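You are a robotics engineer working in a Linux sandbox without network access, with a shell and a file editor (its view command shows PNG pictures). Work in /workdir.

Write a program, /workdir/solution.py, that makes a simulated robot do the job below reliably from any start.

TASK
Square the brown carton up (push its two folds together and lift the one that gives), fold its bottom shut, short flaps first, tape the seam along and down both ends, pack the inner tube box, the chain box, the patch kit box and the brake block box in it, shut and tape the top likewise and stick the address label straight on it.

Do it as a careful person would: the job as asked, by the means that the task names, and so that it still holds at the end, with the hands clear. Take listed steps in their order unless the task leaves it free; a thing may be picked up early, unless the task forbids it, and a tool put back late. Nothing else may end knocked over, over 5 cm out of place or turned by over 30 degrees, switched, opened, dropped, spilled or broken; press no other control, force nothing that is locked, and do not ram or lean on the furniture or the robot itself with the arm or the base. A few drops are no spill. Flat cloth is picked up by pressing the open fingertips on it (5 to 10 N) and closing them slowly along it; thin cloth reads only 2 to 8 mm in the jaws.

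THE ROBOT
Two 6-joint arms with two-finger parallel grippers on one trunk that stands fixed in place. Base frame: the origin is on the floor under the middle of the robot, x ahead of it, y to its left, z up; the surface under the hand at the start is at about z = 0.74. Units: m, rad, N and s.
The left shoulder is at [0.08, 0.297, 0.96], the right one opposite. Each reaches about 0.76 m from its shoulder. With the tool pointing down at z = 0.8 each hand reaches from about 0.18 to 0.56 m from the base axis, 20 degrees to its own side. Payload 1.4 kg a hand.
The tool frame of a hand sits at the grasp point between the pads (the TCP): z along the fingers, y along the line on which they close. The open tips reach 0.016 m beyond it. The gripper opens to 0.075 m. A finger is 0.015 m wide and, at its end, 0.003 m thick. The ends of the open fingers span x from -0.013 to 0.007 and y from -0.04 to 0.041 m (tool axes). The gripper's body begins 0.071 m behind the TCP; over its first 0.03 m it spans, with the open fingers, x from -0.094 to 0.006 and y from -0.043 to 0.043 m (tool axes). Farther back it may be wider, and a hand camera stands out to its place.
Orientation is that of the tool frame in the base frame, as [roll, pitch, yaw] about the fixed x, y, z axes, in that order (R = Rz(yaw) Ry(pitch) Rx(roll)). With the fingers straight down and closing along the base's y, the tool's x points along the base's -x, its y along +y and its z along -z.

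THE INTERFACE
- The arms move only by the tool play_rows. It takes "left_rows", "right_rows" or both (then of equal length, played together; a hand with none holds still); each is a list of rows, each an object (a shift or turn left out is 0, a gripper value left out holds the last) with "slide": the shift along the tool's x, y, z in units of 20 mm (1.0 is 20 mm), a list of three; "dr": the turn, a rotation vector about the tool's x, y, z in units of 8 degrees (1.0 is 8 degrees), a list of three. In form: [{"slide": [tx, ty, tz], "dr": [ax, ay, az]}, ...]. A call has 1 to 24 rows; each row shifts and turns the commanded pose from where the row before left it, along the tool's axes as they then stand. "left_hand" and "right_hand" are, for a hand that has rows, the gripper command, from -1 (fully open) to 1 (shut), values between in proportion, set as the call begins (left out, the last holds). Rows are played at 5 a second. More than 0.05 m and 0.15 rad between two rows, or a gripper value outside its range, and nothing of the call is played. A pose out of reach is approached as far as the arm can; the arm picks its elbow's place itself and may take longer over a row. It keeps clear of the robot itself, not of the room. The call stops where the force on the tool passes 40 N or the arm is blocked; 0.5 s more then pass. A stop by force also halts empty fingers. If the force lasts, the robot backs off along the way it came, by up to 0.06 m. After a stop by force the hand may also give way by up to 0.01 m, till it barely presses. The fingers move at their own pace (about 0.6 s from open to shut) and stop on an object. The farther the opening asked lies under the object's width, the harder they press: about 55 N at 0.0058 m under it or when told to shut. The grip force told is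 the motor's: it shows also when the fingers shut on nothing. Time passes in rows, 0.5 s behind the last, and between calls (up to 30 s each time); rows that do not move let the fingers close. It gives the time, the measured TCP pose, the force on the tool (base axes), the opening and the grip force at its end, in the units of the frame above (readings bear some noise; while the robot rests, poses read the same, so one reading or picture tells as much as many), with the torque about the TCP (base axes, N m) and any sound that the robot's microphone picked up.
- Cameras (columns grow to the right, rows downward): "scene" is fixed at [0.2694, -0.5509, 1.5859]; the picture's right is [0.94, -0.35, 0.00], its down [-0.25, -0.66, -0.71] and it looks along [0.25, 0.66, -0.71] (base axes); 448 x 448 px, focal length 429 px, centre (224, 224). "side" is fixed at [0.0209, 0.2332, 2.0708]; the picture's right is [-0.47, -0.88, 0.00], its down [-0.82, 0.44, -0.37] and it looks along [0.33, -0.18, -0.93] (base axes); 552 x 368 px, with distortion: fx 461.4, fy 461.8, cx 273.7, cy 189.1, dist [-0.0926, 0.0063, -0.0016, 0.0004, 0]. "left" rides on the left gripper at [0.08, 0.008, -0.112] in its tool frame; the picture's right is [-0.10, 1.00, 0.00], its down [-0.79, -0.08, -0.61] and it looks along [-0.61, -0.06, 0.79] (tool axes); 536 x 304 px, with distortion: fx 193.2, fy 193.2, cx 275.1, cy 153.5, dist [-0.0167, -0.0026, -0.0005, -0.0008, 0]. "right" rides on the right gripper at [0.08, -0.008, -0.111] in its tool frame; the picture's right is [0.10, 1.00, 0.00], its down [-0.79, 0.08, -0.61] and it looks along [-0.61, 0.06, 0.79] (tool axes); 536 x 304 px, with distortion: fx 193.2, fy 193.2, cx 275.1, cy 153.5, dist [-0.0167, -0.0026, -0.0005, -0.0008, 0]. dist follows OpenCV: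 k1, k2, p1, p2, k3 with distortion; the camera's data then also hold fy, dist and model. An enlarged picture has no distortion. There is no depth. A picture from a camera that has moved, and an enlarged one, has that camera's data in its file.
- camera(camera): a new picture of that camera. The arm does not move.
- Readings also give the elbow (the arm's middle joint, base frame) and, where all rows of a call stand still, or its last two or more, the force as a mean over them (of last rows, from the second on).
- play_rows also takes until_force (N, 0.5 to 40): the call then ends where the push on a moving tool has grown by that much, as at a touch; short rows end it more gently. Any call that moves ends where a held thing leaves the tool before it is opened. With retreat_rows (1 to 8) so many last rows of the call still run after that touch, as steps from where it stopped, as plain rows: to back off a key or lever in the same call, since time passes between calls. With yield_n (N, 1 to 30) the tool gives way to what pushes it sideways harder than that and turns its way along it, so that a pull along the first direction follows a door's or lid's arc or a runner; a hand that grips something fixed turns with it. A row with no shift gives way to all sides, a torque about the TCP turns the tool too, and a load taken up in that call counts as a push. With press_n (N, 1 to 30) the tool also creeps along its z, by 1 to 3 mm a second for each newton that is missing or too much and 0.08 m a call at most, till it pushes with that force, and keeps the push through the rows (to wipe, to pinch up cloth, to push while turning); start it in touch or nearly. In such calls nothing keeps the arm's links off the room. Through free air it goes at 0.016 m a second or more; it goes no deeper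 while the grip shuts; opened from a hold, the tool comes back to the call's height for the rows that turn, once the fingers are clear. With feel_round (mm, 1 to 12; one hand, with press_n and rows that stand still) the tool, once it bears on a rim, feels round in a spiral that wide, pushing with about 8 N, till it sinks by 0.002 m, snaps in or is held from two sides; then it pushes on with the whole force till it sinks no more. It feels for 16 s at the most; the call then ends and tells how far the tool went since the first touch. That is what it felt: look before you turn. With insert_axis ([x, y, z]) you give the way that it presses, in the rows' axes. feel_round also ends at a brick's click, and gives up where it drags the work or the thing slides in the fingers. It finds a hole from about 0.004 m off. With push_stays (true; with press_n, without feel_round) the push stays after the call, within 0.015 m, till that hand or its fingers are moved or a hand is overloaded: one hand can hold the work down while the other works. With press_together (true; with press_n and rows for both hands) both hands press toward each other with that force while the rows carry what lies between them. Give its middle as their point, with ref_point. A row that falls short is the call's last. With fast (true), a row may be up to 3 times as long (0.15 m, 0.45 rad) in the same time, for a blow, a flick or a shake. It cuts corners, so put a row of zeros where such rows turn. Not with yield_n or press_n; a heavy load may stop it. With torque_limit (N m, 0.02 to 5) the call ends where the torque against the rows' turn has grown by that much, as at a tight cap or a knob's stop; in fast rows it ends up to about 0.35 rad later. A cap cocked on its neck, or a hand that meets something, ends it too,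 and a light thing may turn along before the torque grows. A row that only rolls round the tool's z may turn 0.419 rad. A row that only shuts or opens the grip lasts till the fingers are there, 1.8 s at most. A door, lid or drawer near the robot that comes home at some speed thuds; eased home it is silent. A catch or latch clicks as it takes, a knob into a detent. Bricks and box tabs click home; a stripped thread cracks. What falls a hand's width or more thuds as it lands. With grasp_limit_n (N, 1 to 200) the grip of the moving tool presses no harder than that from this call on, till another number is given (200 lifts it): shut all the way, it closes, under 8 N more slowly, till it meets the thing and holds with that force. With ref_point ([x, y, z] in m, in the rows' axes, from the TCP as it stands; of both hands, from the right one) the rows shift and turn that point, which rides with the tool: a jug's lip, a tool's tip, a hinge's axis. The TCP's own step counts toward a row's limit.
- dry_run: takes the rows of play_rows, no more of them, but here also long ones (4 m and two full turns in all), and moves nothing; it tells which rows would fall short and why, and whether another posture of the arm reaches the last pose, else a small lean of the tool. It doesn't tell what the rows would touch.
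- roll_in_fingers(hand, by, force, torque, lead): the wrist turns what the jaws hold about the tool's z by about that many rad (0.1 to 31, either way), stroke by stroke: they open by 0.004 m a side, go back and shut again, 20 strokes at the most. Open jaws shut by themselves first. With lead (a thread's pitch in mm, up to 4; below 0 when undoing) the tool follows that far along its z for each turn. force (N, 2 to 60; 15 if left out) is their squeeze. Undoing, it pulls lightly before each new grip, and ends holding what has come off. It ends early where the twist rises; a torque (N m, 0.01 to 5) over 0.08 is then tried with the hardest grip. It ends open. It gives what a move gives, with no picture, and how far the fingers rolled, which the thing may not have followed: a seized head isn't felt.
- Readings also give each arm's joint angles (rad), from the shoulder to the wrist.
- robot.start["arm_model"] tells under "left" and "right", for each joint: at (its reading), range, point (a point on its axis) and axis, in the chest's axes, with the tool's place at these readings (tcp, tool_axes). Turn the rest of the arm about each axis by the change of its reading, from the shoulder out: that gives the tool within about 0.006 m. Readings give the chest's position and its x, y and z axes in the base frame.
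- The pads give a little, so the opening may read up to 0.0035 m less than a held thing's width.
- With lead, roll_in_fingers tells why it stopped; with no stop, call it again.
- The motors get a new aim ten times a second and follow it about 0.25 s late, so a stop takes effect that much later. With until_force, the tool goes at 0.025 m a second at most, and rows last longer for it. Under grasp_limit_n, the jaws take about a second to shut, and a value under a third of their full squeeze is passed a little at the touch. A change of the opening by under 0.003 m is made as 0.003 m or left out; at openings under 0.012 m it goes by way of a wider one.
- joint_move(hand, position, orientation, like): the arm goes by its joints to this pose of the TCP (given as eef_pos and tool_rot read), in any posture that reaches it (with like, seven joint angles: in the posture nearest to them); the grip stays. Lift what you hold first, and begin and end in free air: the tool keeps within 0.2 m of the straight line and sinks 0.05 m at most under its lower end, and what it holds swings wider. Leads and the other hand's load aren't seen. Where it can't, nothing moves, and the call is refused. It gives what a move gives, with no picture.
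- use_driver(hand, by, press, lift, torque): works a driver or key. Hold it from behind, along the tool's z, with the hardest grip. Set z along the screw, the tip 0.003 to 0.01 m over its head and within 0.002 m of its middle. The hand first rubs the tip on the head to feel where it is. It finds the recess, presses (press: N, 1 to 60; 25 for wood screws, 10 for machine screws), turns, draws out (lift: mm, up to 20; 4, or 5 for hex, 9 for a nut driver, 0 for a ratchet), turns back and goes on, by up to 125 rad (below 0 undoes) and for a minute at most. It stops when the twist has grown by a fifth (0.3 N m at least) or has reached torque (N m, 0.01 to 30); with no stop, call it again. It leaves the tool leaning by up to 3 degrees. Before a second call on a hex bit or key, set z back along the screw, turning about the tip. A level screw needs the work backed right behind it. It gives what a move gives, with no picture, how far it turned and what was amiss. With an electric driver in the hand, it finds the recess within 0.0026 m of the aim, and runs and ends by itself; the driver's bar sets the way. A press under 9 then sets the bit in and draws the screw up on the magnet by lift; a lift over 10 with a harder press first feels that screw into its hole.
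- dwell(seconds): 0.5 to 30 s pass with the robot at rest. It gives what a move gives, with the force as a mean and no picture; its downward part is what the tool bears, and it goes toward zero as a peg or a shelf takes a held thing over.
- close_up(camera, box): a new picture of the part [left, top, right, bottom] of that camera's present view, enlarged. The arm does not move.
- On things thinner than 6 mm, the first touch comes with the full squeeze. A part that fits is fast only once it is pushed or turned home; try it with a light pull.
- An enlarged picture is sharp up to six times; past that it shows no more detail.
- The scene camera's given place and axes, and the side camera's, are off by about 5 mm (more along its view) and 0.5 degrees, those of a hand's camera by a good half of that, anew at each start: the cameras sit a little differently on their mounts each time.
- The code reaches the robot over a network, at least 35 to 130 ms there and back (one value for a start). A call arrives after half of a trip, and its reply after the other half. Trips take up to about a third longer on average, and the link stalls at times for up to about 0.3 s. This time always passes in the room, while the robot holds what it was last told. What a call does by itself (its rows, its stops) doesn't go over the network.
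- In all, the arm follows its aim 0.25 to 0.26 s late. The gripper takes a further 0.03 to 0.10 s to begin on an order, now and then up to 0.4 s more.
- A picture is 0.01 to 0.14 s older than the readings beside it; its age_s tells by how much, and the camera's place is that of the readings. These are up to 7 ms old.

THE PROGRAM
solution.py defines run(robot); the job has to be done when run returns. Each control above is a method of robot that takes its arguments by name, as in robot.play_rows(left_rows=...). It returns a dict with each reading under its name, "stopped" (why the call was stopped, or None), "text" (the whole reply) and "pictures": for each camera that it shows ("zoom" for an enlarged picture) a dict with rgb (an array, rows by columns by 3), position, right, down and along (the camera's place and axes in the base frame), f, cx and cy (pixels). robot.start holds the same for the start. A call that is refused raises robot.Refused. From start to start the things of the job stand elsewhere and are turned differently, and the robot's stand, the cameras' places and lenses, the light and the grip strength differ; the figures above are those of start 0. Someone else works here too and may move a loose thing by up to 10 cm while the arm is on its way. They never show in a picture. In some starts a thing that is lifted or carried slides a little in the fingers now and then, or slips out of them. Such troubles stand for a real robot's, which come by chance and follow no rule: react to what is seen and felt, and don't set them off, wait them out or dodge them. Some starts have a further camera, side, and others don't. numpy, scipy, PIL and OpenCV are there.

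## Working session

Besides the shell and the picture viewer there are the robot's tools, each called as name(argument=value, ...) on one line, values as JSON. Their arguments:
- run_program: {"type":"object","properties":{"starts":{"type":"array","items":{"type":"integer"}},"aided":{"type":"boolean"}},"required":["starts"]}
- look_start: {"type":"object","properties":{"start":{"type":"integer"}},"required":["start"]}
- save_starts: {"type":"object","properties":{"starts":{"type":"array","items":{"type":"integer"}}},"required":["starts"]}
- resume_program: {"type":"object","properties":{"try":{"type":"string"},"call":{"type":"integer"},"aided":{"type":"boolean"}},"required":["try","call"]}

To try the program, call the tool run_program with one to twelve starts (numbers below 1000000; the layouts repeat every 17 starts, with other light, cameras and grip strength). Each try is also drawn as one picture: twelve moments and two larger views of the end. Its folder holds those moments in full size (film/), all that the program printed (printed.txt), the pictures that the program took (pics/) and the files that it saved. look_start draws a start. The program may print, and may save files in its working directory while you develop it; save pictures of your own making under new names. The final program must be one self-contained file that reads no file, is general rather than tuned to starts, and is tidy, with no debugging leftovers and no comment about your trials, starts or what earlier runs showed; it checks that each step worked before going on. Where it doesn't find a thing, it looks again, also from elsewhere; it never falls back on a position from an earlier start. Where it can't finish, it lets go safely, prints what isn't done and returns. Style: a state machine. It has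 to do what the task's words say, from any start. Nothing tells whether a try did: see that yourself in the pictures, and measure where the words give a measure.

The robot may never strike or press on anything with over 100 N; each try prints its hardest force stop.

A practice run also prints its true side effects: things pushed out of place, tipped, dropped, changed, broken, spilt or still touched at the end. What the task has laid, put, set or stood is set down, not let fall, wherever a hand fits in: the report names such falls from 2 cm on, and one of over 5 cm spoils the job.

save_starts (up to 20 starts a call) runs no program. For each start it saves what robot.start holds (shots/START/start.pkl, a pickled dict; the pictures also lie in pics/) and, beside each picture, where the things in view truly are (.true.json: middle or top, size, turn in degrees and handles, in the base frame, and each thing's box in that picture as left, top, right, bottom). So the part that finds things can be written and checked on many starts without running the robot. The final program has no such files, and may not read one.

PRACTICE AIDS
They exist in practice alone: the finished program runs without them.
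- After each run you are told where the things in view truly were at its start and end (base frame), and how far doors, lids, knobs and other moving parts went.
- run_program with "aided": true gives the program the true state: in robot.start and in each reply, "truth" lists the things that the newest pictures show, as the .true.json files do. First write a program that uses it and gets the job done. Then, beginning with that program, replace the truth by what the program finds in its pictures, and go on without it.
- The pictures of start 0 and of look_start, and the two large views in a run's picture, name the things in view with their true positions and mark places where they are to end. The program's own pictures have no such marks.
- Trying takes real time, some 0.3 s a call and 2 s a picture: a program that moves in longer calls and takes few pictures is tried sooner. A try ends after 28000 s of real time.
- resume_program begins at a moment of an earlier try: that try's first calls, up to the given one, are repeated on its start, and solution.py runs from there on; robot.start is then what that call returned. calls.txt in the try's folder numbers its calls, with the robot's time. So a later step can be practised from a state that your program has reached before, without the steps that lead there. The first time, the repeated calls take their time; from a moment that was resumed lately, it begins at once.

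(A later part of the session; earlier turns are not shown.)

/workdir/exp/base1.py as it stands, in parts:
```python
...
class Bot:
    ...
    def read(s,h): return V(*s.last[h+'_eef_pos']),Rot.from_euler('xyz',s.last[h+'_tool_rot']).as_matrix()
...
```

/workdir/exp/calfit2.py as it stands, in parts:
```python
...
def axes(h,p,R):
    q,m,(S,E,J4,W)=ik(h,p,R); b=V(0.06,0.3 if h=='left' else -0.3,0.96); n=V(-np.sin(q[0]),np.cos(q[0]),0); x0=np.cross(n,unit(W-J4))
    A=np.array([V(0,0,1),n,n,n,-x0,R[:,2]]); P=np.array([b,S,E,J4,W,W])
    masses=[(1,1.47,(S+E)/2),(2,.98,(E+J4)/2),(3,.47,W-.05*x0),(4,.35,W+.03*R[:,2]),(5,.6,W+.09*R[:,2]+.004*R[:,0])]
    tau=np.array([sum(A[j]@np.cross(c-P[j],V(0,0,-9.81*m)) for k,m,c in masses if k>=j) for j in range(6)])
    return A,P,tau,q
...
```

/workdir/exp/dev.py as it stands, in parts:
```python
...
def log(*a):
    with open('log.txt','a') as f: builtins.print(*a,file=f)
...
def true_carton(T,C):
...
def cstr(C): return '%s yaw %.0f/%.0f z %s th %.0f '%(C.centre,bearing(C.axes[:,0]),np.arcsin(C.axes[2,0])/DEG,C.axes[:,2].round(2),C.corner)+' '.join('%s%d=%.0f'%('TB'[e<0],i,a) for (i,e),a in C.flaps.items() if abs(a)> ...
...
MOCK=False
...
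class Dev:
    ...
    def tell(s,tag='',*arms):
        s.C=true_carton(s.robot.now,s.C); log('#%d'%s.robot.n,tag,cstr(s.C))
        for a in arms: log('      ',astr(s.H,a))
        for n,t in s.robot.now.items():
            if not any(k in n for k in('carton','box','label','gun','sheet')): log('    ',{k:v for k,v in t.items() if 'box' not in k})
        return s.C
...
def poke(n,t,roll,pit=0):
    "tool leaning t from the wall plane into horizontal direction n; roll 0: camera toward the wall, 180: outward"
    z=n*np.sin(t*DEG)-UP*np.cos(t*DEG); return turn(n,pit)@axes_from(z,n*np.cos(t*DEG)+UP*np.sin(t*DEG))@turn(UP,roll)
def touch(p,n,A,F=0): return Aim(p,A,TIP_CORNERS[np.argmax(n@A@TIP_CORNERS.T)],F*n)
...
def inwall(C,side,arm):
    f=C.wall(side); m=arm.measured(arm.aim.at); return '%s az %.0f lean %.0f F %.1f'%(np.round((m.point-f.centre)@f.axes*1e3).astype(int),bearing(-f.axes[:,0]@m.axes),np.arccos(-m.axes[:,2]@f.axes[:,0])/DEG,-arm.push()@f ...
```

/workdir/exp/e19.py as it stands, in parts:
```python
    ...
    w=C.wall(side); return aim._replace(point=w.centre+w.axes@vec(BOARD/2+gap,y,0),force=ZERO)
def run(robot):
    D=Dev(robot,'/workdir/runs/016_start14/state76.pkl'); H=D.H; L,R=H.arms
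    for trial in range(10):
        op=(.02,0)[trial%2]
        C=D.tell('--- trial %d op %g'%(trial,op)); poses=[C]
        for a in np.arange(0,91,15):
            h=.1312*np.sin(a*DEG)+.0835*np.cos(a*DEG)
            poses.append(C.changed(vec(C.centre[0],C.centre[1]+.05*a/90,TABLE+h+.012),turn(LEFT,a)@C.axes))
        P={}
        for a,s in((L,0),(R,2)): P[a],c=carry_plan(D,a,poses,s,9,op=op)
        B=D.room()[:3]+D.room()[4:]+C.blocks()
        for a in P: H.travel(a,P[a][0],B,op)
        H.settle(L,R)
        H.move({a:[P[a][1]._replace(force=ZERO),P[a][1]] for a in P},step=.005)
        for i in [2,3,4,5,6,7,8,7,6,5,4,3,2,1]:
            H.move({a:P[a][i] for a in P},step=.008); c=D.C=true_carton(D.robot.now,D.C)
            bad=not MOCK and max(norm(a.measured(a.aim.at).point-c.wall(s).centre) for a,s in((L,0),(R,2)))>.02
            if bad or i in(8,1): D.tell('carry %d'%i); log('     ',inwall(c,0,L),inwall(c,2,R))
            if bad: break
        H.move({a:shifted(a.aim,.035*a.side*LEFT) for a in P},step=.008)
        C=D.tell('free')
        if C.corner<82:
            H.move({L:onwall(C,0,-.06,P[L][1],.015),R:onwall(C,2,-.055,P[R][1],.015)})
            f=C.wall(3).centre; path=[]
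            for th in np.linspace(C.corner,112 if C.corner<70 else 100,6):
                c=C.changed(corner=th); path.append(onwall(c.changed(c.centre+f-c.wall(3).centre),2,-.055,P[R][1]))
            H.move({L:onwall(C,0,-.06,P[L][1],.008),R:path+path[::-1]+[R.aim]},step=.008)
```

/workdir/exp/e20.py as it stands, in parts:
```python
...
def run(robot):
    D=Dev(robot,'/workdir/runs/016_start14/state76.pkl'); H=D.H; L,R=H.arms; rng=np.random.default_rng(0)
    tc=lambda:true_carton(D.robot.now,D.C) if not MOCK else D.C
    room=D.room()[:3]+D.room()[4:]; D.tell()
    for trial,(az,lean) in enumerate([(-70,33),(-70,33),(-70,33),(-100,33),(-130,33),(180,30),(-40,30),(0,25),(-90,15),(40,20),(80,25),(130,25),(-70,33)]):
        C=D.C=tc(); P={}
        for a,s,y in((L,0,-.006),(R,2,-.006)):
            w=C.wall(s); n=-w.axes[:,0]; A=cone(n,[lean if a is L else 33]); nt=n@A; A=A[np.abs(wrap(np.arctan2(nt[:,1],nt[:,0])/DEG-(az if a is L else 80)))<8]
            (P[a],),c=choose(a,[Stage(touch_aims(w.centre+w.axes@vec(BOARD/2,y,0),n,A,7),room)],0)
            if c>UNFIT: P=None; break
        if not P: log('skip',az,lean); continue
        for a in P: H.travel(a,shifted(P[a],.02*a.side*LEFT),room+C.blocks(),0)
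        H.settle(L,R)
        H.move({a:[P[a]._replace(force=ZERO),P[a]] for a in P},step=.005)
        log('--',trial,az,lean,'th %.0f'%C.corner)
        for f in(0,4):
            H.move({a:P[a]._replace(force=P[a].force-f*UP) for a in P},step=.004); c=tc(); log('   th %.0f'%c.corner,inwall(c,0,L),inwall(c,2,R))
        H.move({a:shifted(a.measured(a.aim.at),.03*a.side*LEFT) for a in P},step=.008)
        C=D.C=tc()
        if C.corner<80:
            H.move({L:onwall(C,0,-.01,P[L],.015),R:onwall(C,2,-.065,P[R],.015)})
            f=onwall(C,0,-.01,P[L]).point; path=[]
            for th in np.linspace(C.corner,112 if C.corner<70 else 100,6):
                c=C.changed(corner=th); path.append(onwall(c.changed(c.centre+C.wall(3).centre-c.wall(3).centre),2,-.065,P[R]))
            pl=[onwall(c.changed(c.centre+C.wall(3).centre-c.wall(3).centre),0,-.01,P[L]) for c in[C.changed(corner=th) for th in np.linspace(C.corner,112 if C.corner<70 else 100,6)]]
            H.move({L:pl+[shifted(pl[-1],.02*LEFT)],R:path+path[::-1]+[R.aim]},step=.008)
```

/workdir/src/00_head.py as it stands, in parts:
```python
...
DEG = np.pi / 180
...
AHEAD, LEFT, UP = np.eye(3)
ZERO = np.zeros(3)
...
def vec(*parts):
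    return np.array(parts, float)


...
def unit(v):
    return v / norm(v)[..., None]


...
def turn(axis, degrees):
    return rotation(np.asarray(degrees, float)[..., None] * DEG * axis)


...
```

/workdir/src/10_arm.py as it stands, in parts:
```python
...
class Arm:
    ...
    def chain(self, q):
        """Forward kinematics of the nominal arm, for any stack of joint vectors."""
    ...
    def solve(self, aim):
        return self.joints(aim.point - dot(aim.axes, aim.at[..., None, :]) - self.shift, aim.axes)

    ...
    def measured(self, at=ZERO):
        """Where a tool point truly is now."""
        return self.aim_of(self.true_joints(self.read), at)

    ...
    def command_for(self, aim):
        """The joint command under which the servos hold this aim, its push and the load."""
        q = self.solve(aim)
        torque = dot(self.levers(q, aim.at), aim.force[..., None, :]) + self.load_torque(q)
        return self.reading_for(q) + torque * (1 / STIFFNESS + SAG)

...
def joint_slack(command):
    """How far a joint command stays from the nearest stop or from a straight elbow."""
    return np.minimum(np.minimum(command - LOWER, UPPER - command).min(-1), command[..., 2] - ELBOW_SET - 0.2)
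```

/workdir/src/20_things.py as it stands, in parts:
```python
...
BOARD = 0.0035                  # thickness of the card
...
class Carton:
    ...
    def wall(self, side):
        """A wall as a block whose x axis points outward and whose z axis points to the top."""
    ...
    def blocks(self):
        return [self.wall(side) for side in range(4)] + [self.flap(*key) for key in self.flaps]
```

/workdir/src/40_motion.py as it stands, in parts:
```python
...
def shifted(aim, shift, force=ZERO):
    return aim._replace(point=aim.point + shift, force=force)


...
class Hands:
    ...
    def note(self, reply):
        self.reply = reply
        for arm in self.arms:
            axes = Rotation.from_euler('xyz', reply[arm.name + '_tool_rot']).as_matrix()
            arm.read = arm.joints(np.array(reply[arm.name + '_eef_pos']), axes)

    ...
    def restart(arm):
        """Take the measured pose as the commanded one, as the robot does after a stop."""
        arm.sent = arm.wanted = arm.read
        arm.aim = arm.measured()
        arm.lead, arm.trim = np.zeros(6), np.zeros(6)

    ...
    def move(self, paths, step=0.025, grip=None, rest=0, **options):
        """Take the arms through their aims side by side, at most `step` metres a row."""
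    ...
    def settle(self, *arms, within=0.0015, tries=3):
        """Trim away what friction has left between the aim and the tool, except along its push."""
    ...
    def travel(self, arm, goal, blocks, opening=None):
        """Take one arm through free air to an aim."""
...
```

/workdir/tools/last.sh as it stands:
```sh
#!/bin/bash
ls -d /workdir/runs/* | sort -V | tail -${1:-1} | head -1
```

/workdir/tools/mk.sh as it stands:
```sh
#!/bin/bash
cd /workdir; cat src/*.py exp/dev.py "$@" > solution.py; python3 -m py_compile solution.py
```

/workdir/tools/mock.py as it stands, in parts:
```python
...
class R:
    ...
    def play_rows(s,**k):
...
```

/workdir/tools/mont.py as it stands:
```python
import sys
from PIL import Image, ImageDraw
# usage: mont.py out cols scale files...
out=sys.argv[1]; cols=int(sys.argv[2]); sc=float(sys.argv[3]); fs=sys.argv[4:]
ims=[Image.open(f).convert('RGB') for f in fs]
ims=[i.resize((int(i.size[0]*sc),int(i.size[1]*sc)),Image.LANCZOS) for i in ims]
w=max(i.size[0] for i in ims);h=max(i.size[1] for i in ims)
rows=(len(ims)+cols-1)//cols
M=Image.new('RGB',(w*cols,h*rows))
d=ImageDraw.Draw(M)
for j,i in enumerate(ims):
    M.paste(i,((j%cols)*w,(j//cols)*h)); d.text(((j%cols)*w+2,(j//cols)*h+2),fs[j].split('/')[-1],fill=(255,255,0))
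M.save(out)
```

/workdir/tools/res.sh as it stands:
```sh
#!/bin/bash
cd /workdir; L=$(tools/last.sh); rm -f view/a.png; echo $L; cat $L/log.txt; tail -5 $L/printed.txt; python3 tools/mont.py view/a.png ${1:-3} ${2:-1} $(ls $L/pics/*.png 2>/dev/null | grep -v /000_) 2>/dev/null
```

```bash
cd /workdir; python3 - <<'E'
s=open('/workdir/exp/e20.py').read()
a=s.index("    for trial,(az"); b=s.index("        for a in P: H.travel")
s=s[:a]+'''    for trial,(az,lean) in enumerate([(0,30),(0,38),(0,43),(0,48),(0,55),(1,58),(1,58),(0,58),(0,35)]):
        C=D.C=tc(); P={}
        for a,s,y in((L,0,-.003),(R,2,-.003)):
            w=C.wall(s); n=-w.axes[:,0]
            P[a]=touch(w.centre+w.axes@vec(BOARD/2,y,0),n,poke(n,lean,90*a.side),6); assert joint_slack(a.command_for(P[a]))>0,(lean,a.solve(P[a])/DEG)
'''+s[b:]
s=s.replace("        for f in(0,4):","""        if az and not MOCK:
            for z in(0,.01,.01,-.01,-.01):
                rows={a.name+'_rows':[{'slide':(a.chain(a.sent).axes.T@UP*z/4/.02).tolist()}]*4 for a in P}
                try: H.note(D.robot.play_rows(**rows,press_n=6,press_together=True))
                except robot.Refused: break
                c=tc(); log('   together',z,cstr(c),inwall(c,0,L),inwall(c,2,R))
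            for a in P:
                q=a.command_for(shifted(a.measured(a.aim.at),.004*a.side*LEFT)); ch=a.chain(q)
                H.note(D.robot.joint_move(hand=a.name,position=ch.position.tolist(),orientation=Rotation.from_matrix(ch.axes).as_euler('xyz').tolist())); H.restart(a); a.sent=a.wanted=q
        for f in(0,4) if not az else():""")
open('/workdir/exp/e21.py','w').write(s)
E
tools/mk.sh exp/e21.py;  python3 tools/mock.py runs/016_start14/state76.pkl 2>&1| grep "skip\|mock\|rror"
```

```text
mock ok: 77 calls 226 rows ~99 s, cpu 0.7
```

resume_program(try="016_start14", call=76, aided=true)

```text
start 14: the program crashed; ended at 230 s after 60 calls; force stops 0; side effects: none; picture: runs/057_start14/film.png
truly, at the start (base frame, m): brown carton middle [0.4, -0.04, 0.742], turned -90.0 degrees; inner tube box middle [0.32, 0.155, 0.761], turned 2.0 degrees; brown carton inside top [0.355, -0.04, 0.823], turned -90.0 degrees; chain box middle [0.298, 0.248, 0.755], turned 59.0 degrees; patch kit box middle [0.45, 0.15, 0.752], turned -93.0 degrees; brake block box middle [0.423, 0.265, 0.755], turned -76.0 degrees; address label middle [0.575, 0.19, 0.815], turned -90.0 degrees; brown carton left bottom flap middle [0.313, -0.01, 0.748], turned to 0.0 degrees (shut 90.0, open 0.0); brown carton front bottom flap middle [0.309, -0.04, 0.742], turned to 0.0 degrees (shut 90.0, open 0.0); brown carton back bottom flap middle [0.309, -0.2, 0.751], turned to 0.0 degrees (shut 90.0, open 0.0); brown carton left wall middle [0.4, -0.01, 0.748], turned to 2.0 degrees (shut 90.0, open 0.0); brown carton right bottom flap middle [0.312, -0.23, 0.745], turned to -0.0 degrees (shut 90.0, open 0.0); brown carton back wall middle [0.4, -0.2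, 0.751], turned to 178.0 degrees (shut 90.0, open 0.0); brown carton right wall middle [0.4, -0.23, 0.745], turned to 2.0 degrees (shut 90.0, open 0.0); brown carton left top flap middle [0.487, -0.01, 0.748], turned to 0.0 degrees (shut 90.0, open 0.0); brown carton front top flap middle [0.491, -0.04, 0.742], turned to 0.0 degrees (shut 90.0, open 0.0)
truly, at the end (base frame, m): brown carton middle [0.411, -0.077, 0.742], turned -92.0 degrees; inner tube box middle [0.32, 0.155, 0.761], turned 2.0 degrees; chain box middle [0.298, 0.248, 0.755], turned 59.0 degrees; patch kit box middle [0.45, 0.15, 0.752], turned -93.0 degrees; brake block box middle [0.423, 0.265, 0.755], turned -76.0 degrees; address label middle [0.575, 0.19, 0.815], turned -90.0 degrees; brown carton right wall middle [0.405, -0.227, 0.813], turned to 61.2 degrees (shut 90.0, open 0.0); brown carton left wall middle [0.414, -0.004, 0.815], turned to 61.2 degrees (shut 90.0, open 0.0); brown carton back wall middle [0.408, -0.154, 0.886], turned to 118.8 degrees (shut 90.0, open 0.0); brown carton right top flap middle [0.492, -0.23, 0.813], turned to 0.2 degrees (shut 90.0, open 0.0); brown carton left top flap middle [0.501, -0.007, 0.815], turned to 0.0 degrees (shut 90.0, open 0.0); brown carton right bottom flap middle [0.317, -0.224, 0.813], turned to 0.0 degrees (shut 90.0, open 0.0); brown carton left bottom flap middle [0.326, -0.001, 0.815], turned to 0.0 degrees (shut 90.0, open 0.0); brown carton back top flap middle [0.499, -0.157, 0.886], turned to 0.0 degrees (shut 90.0, open 0.0); brown carton back bottom flap middle [0.316, -0.15, 0.886], turned to 0.0 degrees (shut 90.0, open 0.0); red tape gun middle [0.448, -0.433, 0.769], turned 5.0 degrees
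truly, parts that move: brown carton left bottom flap turns from 90 (shut) to 0 (open) degrees: 0 at the start, 0 to 0 on the way, 0 at the end; brown carton front bottom flap turns from 90 (shut) to 0 (open) degrees: 0 at the start, 0 to 0.2 on the way, 0.2 at the end; brown carton back bottom flap turns from 90 (shut) to 0 (open) degrees: 0 at the start, 0 to 0 on the way, 0 at the end; brown carton left wall turns from 90 (shut) to 0 (open) degrees: 2 at the start, 2 to 86.3 on the way, 61.2 at the end; brown carton right bottom flap turns from 90 (shut) to 0 (open) degrees: -0 at the start, -0 to 0.1 on the way, 0 at the end; brown carton back wall turns from 90 (shut) to 0 (open) degrees: 178 at the start, 93.7 to 178 on the way, 118.8 at the end; brown carton right wall turns from 90 (shut) to 0 (open) degrees: 2 at the start, 2 to 86.3 on the way, 61.2 at the end; brown carton left top flap turns from 90 (shut) to 0 (open) degrees: 0 at the start, 0 to 0 on the way, 0 at the end
Traceback (most recent call last):
  File "solution.py", line 662, in run
    P[a]=touch(w.centre+w.axes@vec(BOARD/2,y,0),n,poke(n,lean,90*a.side),6); assert joint_slack(a.command_for(P[a]))>0,(lean,a.solve(P[a])/DEG)
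                                                                                    ^^^^^^^^^^^^^^^^^^^^^^^^^^^^^^^^^^
AssertionError: (58, array([-15.764,  71.652,  71.381,  92.205,  73.657, -56.337]))
```

```bash
cd /workdir; tools/res.sh 4 .7 | grep -v free | cut -c1-230
```

```text
/workdir/runs/057_start14
#76  [ 0.41  -0.122  0.823] yaw 88/0 z [ 1.   -0.03 -0.  ] th 86 
-- 0 0 30 th 86
   th 85 [-1  0  3] az -89 lean 56 F 6.3 [-2 -2  1] az 91 lean 63 F 4.7
   th 85 [ 0 -6  0] az -90 lean 56 F 4.0 [-1  2  2] az 91 lean 63 F 3.2
-- 1 0 38 th 85
   th 85 [-1  0  1] az -89 lean 48 F 5.9 [-2 -4 -1] az 91 lean 55 F 4.6
   th 85 [ 0 -9  0] az -90 lean 49 F 3.0 [-1  1  0] az 91 lean 55 F 2.5
-- 2 0 43 th 85
   th 85 [-1 -2  2] az -89 lean 44 F 5.5 [-2 -4 -2] az 91 lean 49 F 4.8
   th 86 [ 0 -8  0] az -90 lean 45 F 2.8 [0 1 0] az 91 lean 49 F 2.2
-- 3 0 48 th 86
   th 86 [-1  0  2] az -88 lean 40 F 5.7 [-2 -4  0] az 91 lean 43 F 4.3
   th 86 [  1 -10  -3] az -90 lean 42 F 3.1 [-1  2  0] az 91 lean 43 F -0.2
-- 4 0 55 th 86
   th 86 [0 0 1] az -89 lean 35 F 5.4 [-2  1 -2] az 91 lean 34 F 3.9
   th 86 [  1 -11  -2] az -90 lean 35 F 2.5 [0 4 0] az 91 lean 36 F 0.2
-- 5 1 58 th 86
   together 0 [ 0.411 -0.123  0.844] yaw 87/-11 z [ 1.   -0.05  0.  ] th 72  [1 3 2] az -89 lean 26 F 2.5 [-1 34  0] az 90 lean 35 F -0.2
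   together 0.01 [ 0.41  -0.125  0.851] yaw 87/-17 z [ 1.   -0.06  0.  ] th 52  [ 1 18  1] az -87 lean 11 F -9.2 [ 0 42  0] az 89 lean 47 F -8.9
   together 0.01 [ 0.409 -0.124  0.857] yaw 87/-22 z [ 1.   -0.06 -0.  ] th 44  [ 2 33  3] az -85 lean 7 F -17.9 [ 0 46  0] az 89 lean 51 F -15.6
   together -0.01 [ 0.409 -0.123  0.848] yaw 87/-21 z [ 1.   -0.04  0.  ] th 34  [ 2 37  2] az 97 lean 3 F -29.6 [ 0 47  0] az 88 lean 61 F -20.0
   together -0.01 [ 0.409 -0.126  0.844] yaw 88/-23 z [ 1.   -0.04  0.  ] th 25  [ 2 38  2] az 93 lean 11 F -41.6 [ 4 58  0] az 88 lean 68 F -22.0
  File "solution.py", line 662, in run
    P[a]=touch(w.centre+w.axes@vec(BOARD/2,y,0),n,poke(n,lean,90*a.side),6); assert joint_slack(a.command_for(P[a]))>0,(lean,a.solve(P[a])/DEG)
                                                                                    ^^^^^^^^^^^^^^^^^^^^^^^^^^^^^^^^^^
AssertionError: (58, array([-15.764,  71.652,  71.381,  92.205,  73.657, -56.337]))
```

```bash
cd /workdir; ls runs/057_start14/film; tail -14 runs/057_start14/calls.txt | head -9 | tr '\n' ';'; python3 tools/mont.py view/a.png 3 .8 $(ls runs/057_start14/film/* | tail -4 | head -3)
```

```text
00_145s.png
01_154s.png
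02_163s.png
03_163s.png
04_172s.png
05_182s.png
06_192s.png
07_202s.png
08_213s.png
09_213s.png
10_225s.png
11_230s.png
123 204.3 s play_rows;124 205.2 s play_rows;125 207.4 s play_rows;126 208.8 s play_rows;127 210.3 s play_rows;128 211.9 s play_rows;129 213.4 s play_rows;130 214.8 s play_rows;131 215.7 s joint_move;
```

View /workdir/view/a.png

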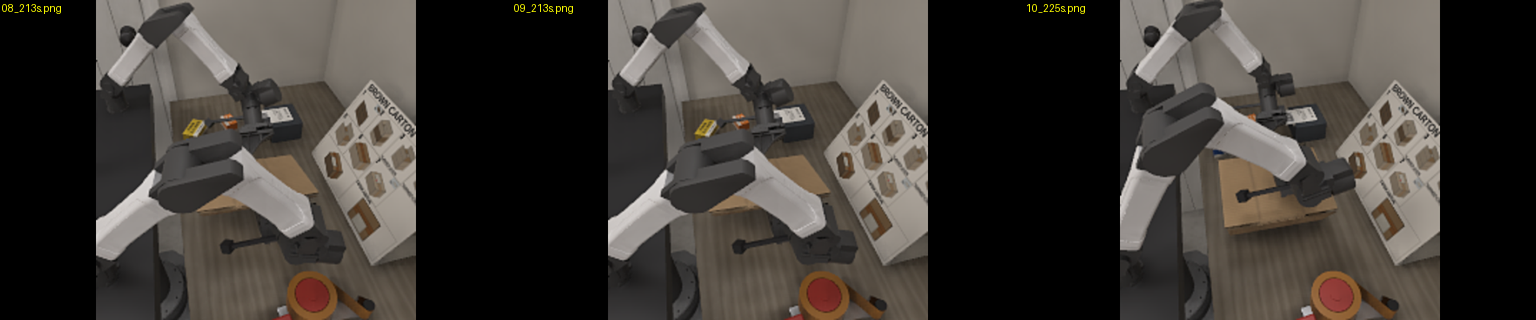

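```bash
cd /workdir; python3 - <<'E'
s=open('/workdir/exp/e19.py').read()
s=s[:s.index("def run")]
s+='''def run(robot):
    D=Dev(robot,'/workdir/runs/016_start14/state76.pkl'); H=D.H; L,R=H.arms
    tc=lambda:true_carton(D.robot.now,D.C) if not MOCK else D.C
    room=D.room()[:3]+D.room()[4:]; D.tell()
    for trial,(t,pit,dy) in enumerate([(40,0,.012),(28,0,0),(36,0,0),(42,0,0),(48,0,0),(55,0,0),(30,-25,0),(30,-45,0),(40,-15,0),(40,-40,0),(55,-40,0),(36,0,0)]):
        C=D.C=tc(); P={}
        for a,s in((L,0),(R,2)):
            w=C.wall(s); n=unit(C.centre-w.centre); A=turn(LEFT,pit)@poke(n,t,90*a.side)
            P[a]=touch(w.centre+w.axes@vec(BOARD/2,dy,0),n,A,6)
            if joint_slack(a.command_for(P[a]))<.02: log('skip',t,pit); P=None; break
        if not P: continue
        for a in P: H.travel(a,shifted(P[a],.02*a.side*LEFT),room+C.blocks(),0)
        H.settle(L,R)
        H.move({a:[P[a]._replace(force=ZERO),P[a]] for a in P},step=.005)
        log('--',t,pit,'th %.0f'%C.corner)
        for z in(0,.012):
            H.move({a:shifted(P[a],z*UP,P[a].force) for a in P},step=.004); c=tc(); log('   th %.0f'%c.corner,inwall(c,0,L),inwall(c,2,R))
        H.move({a:[P[a],shifted(P[a],.03*a.side*LEFT)] for a in P},step=.008)
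'''
open('/workdir/exp/e21.py','w').write(s)
E
tools/mk.sh exp/e21.py;  python3 tools/mock.py runs/016_start14/state76.pkl 2>&1| grep "skip\|mock\|rror"
```

```text
mock ok: 108 calls 435 rows ~163 s, cpu 1.2
```

resume_program(try="016_start14", call=76, aided=true)

```text
start 14: the program ran to its end; ended at 299 s after 103 calls; force stops 0; side effects: none; picture: runs/058_start14/film.png
truly, at the start (base frame, m): brown carton middle [0.4, -0.04, 0.742], turned -90.0 degrees; inner tube box middle [0.32, 0.155, 0.761], turned 2.0 degrees; brown carton inside top [0.355, -0.04, 0.823], turned -90.0 degrees; chain box middle [0.298, 0.248, 0.755], turned 59.0 degrees; patch kit box middle [0.45, 0.15, 0.752], turned -93.0 degrees; brake block box middle [0.423, 0.265, 0.755], turned -76.0 degrees; address label middle [0.575, 0.19, 0.815], turned -90.0 degrees; brown carton left bottom flap middle [0.313, -0.01, 0.748], turned to 0.0 degrees (shut 90.0, open 0.0); brown carton front bottom flap middle [0.309, -0.04, 0.742], turned to 0.0 degrees (shut 90.0, open 0.0); brown carton back bottom flap middle [0.309, -0.2, 0.751], turned to 0.0 degrees (shut 90.0, open 0.0); brown carton left wall middle [0.4, -0.01, 0.748], turned to 2.0 degrees (shut 90.0, open 0.0); brown carton right bottom flap middle [0.312, -0.23, 0.745], turned to -0.0 degrees (shut 90.0, open 0.0); brown carton back wall middle [0.4, -0.2, 0.751], turned to 178.0 degrees (shut 90.0, open 0.0); brown carton right wall middle [0.4, -0.23, 0.745], turned to 2.0 degrees (shut 90.0, open 0.0); brown carton left top flap middle [0.487, -0.01, 0.748], turned to 0.0 degrees (shut 90.0, open 0.0); brown carton front top flap middle [0.491, -0.04, 0.742], turned to 0.0 degrees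 (shut 90.0, open 0.0)
truly, at the end (base frame, m): inner tube box middle [0.32, 0.155, 0.761], turned 2.0 degrees; chain box middle [0.298, 0.248, 0.755], turned 59.0 degrees; patch kit box middle [0.45, 0.15, 0.752], turned -93.0 degrees; brake block box middle [0.423, 0.265, 0.755], turned -76.0 degrees; address label middle [0.575, 0.19, 0.815], turned -90.0 degrees; brown carton left wall middle [0.397, -0.014, 0.824], turned to 85.1 degrees (shut 90.0, open 0.0); brown carton right wall middle [0.395, -0.238, 0.823], turned to 85.1 degrees (shut 90.0, open 0.0); brown carton right top flap middle [0.483, -0.238, 0.823], turned to 0.6 degrees (shut 90.0, open 0.0); brown carton left top flap middle [0.485, -0.015, 0.824], turned to 0.0 degrees (shut 90.0, open 0.0); brown carton left bottom flap middle [0.31, -0.013, 0.824], turned to 0.0 degrees (shut 90.0, open 0.0); brown carton right bottom flap middle [0.308, -0.237, 0.823], turned to 0.0 degrees (shut 90.0, open 0.0); brown carton back wall middle [0.396, -0.133, 0.905], turned to 94.9 degrees (shut 90.0, open 0.0); red tape gun middle [0.448, -0.433, 0.769], turned 5.0 degrees; brown carton back top flap middle [0.487, -0.134, 0.905], turned to 0.0 degrees (shut 90.0, open 0.0); brown carton back bottom flap middle [0.305, -0.132, 0.905], turned to 0.0 degrees (shut 90.0, open 0.0); brown carton front top flap middle [0.488, -0.12, 0.742], turned to 0.2 degrees (shut 90.0, open 0.0)
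truly, parts that move: brown carton left bottom flap turns from 90 (shut) to 0 (open) degrees: 0 at the start, 0 to 0 on the way, 0 at the end; brown carton front bottom flap turns from 90 (shut) to 0 (open) degrees: 0 at the start, 0 to 0.2 on the way, 0.2 at the end; brown carton back bottom flap turns from 90 (shut) to 0 (open) degrees: 0 at the start, 0 to 0 on the way, 0 at the end; brown carton left wall turns from 90 (shut) to 0 (open) degrees: 2 at the start, 2 to 96.1 on the way, 85.1 at the end; brown carton right bottom flap turns from 90 (shut) to 0 (open) degrees: -0 at the start, -0 to 0.1 on the way, 0 at the end; brown carton back wall turns from 90 (shut) to 0 (open) degrees: 178 at the start, 84 to 178 on the way, 94.9 at the end; brown carton right wall turns from 90 (shut) to 0 (open) degrees: 2 at the start, 2 to 96.1 on the way, 85.1 at the end; brown carton left top flap turns from 90 (shut) to 0 (open) degrees: 0 at the start, 0 to 0 on the way, 0 at the end
```

```bash
cd /workdir; tools/res.sh 4 .7 | grep -v free | cut -c1-230
```

```text
/workdir/runs/058_start14
#76  [ 0.41  -0.122  0.823] yaw 88/0 z [ 1.   -0.03 -0.  ] th 86 
-- 40 0 th 86
   th 71 [ 0 24  4] az -89 lean 30 F 3.9 [-1 12  1] az 90 lean 66 F 3.7
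   th 66 [ 1 39  3] az -90 lean 29 F -0.3 [-1 11  1] az 89 lean 66 F 3.1
-- 28 0 th 70
   th 80 [-2  2  0] az -89 lean 51 F 6.6 [-2  2  1] az 91 lean 72 F 5.1
   th 80 [-1  3  1] az -89 lean 53 F 4.6 [-2  2  1] az 91 lean 70 F 4.8
-- 36 0 th 79
   th 78 [-1  5  2] az -89 lean 42 F 5.0 [-2 -1  0] az 90 lean 64 F 5.4
   th 69 [ 0 21  2] az -89 lean 35 F 2.2 [-2 -1  1] az 90 lean 70 F 4.6
-- 42 0 th 71
   th 64 [ 0 15  5] az -88 lean 21 F 5.8 [-2  0 -1] az 90 lean 71 F 4.8
   th 62 [ 1 18  5] az -94 lean 22 F 1.8 [-2  0 -1] az 88 lean 71 F 4.2
-- 48 0 th 65
   th 65 [0 4 3] az -84 lean 17 F 3.6 [-1  1 -1] az 91 lean 66 F 4.7
   th 61 [ 1 20  1] az -90 lean 16 F 1.5 [-1  1 -1] az 90 lean 65 F 2.9
-- 55 0 th 60
   th 59 [1 5 2] az -81 lean 5 F 4.0 [-1  7 -1] az 90 lean 62 F 3.7
   th 59 [ 2 15  1] az -88 lean 8 F 0.6 [-1  9 -1] az 89 lean 58 F 1.5
-- 30 -25 th 61
   th 76 [-1 -6  3] az -83 lean 50 F 9.5 [-1  1  2] az 95 lean 69 F 4.3
   th 96 [-3 -6  2] az -92 lean 65 F 4.1 [-2  0  2] az 88 lean 53 F 2.5
-- 30 -45 th 86
   th 89 [-3  4  1] az -90 lean 60 F 2.9 [-2 -2  1] az 90 lean 58 F 3.2
   th 90 [-3  4  1] az -91 lean 61 F -0.8 [-2 -2  1] az 89 lean 57 F 1.5
-- 40 -15 th 86
   th 85 [-1  4  3] az -88 lean 45 F 5.2 [-2  0 -3] az 91 lean 54 F 4.5
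   th 85 [-1  5  3] az -90 lean 46 F 3.1 [-2  0 -2] az 90 lean 53 F 3.8
-- 40 -40 th 85
   th 89 [-2  3  1] az -89 lean 50 F 3.3 [-2  0 -2] az 91 lean 49 F 2.6
   th 90 [-2  3  0] az -91 lean 51 F -2.2 [-2  0 -1] az 88 lean 47 F -0.2
-- 55 -40 th 86
   th 86 [-1  2  3] az -89 lean 32 F 2.1 [ -2   2 -11] az 90 lean 37 F 2.8
   th 83 [-1 15  2] az -91 lean 31 F 1.5 [ -2   1 -11] az 89 lean 37 F 1.1
-- 36 0 th 86
   th 85 [-1  2  3] az -89 lean 49 F 4.8 [-2 -1 -1] az 91 lean 58 F 4.9
   th 85 [-1  3  3] az -89 lean 49 F 3.0 [-2 -1  0] az 90 lean 58 F 3.8
```

```bash
cd /workdir && ls src exp tools && wc -l src/*.py
```

```text
exp:
base0.py
base1.py
calfit.py
calfit2.py
dev.py
e1.py
e10.py
e11.py
e12.py
e13.py
e14.py
e15.py
e16.py
e17.py
e18.py
e19.py
e2.py
e20.py
e21.py
e3.py
e4.py
e5.py
e6.py
e7.py
e8.py
e9.py
gunrect.py
lay.py
lib1.py

src:
00_head.py
10_arm.py
20_things.py
30_plan.py
40_motion.py

tools:
last.sh
mk.sh
mock.py
mont.py
res.sh
   76 src/00_head.py
  155 src/10_arm.py
   53 src/20_things.py
  116 src/30_plan.py
  122 src/40_motion.py
  522 total
```

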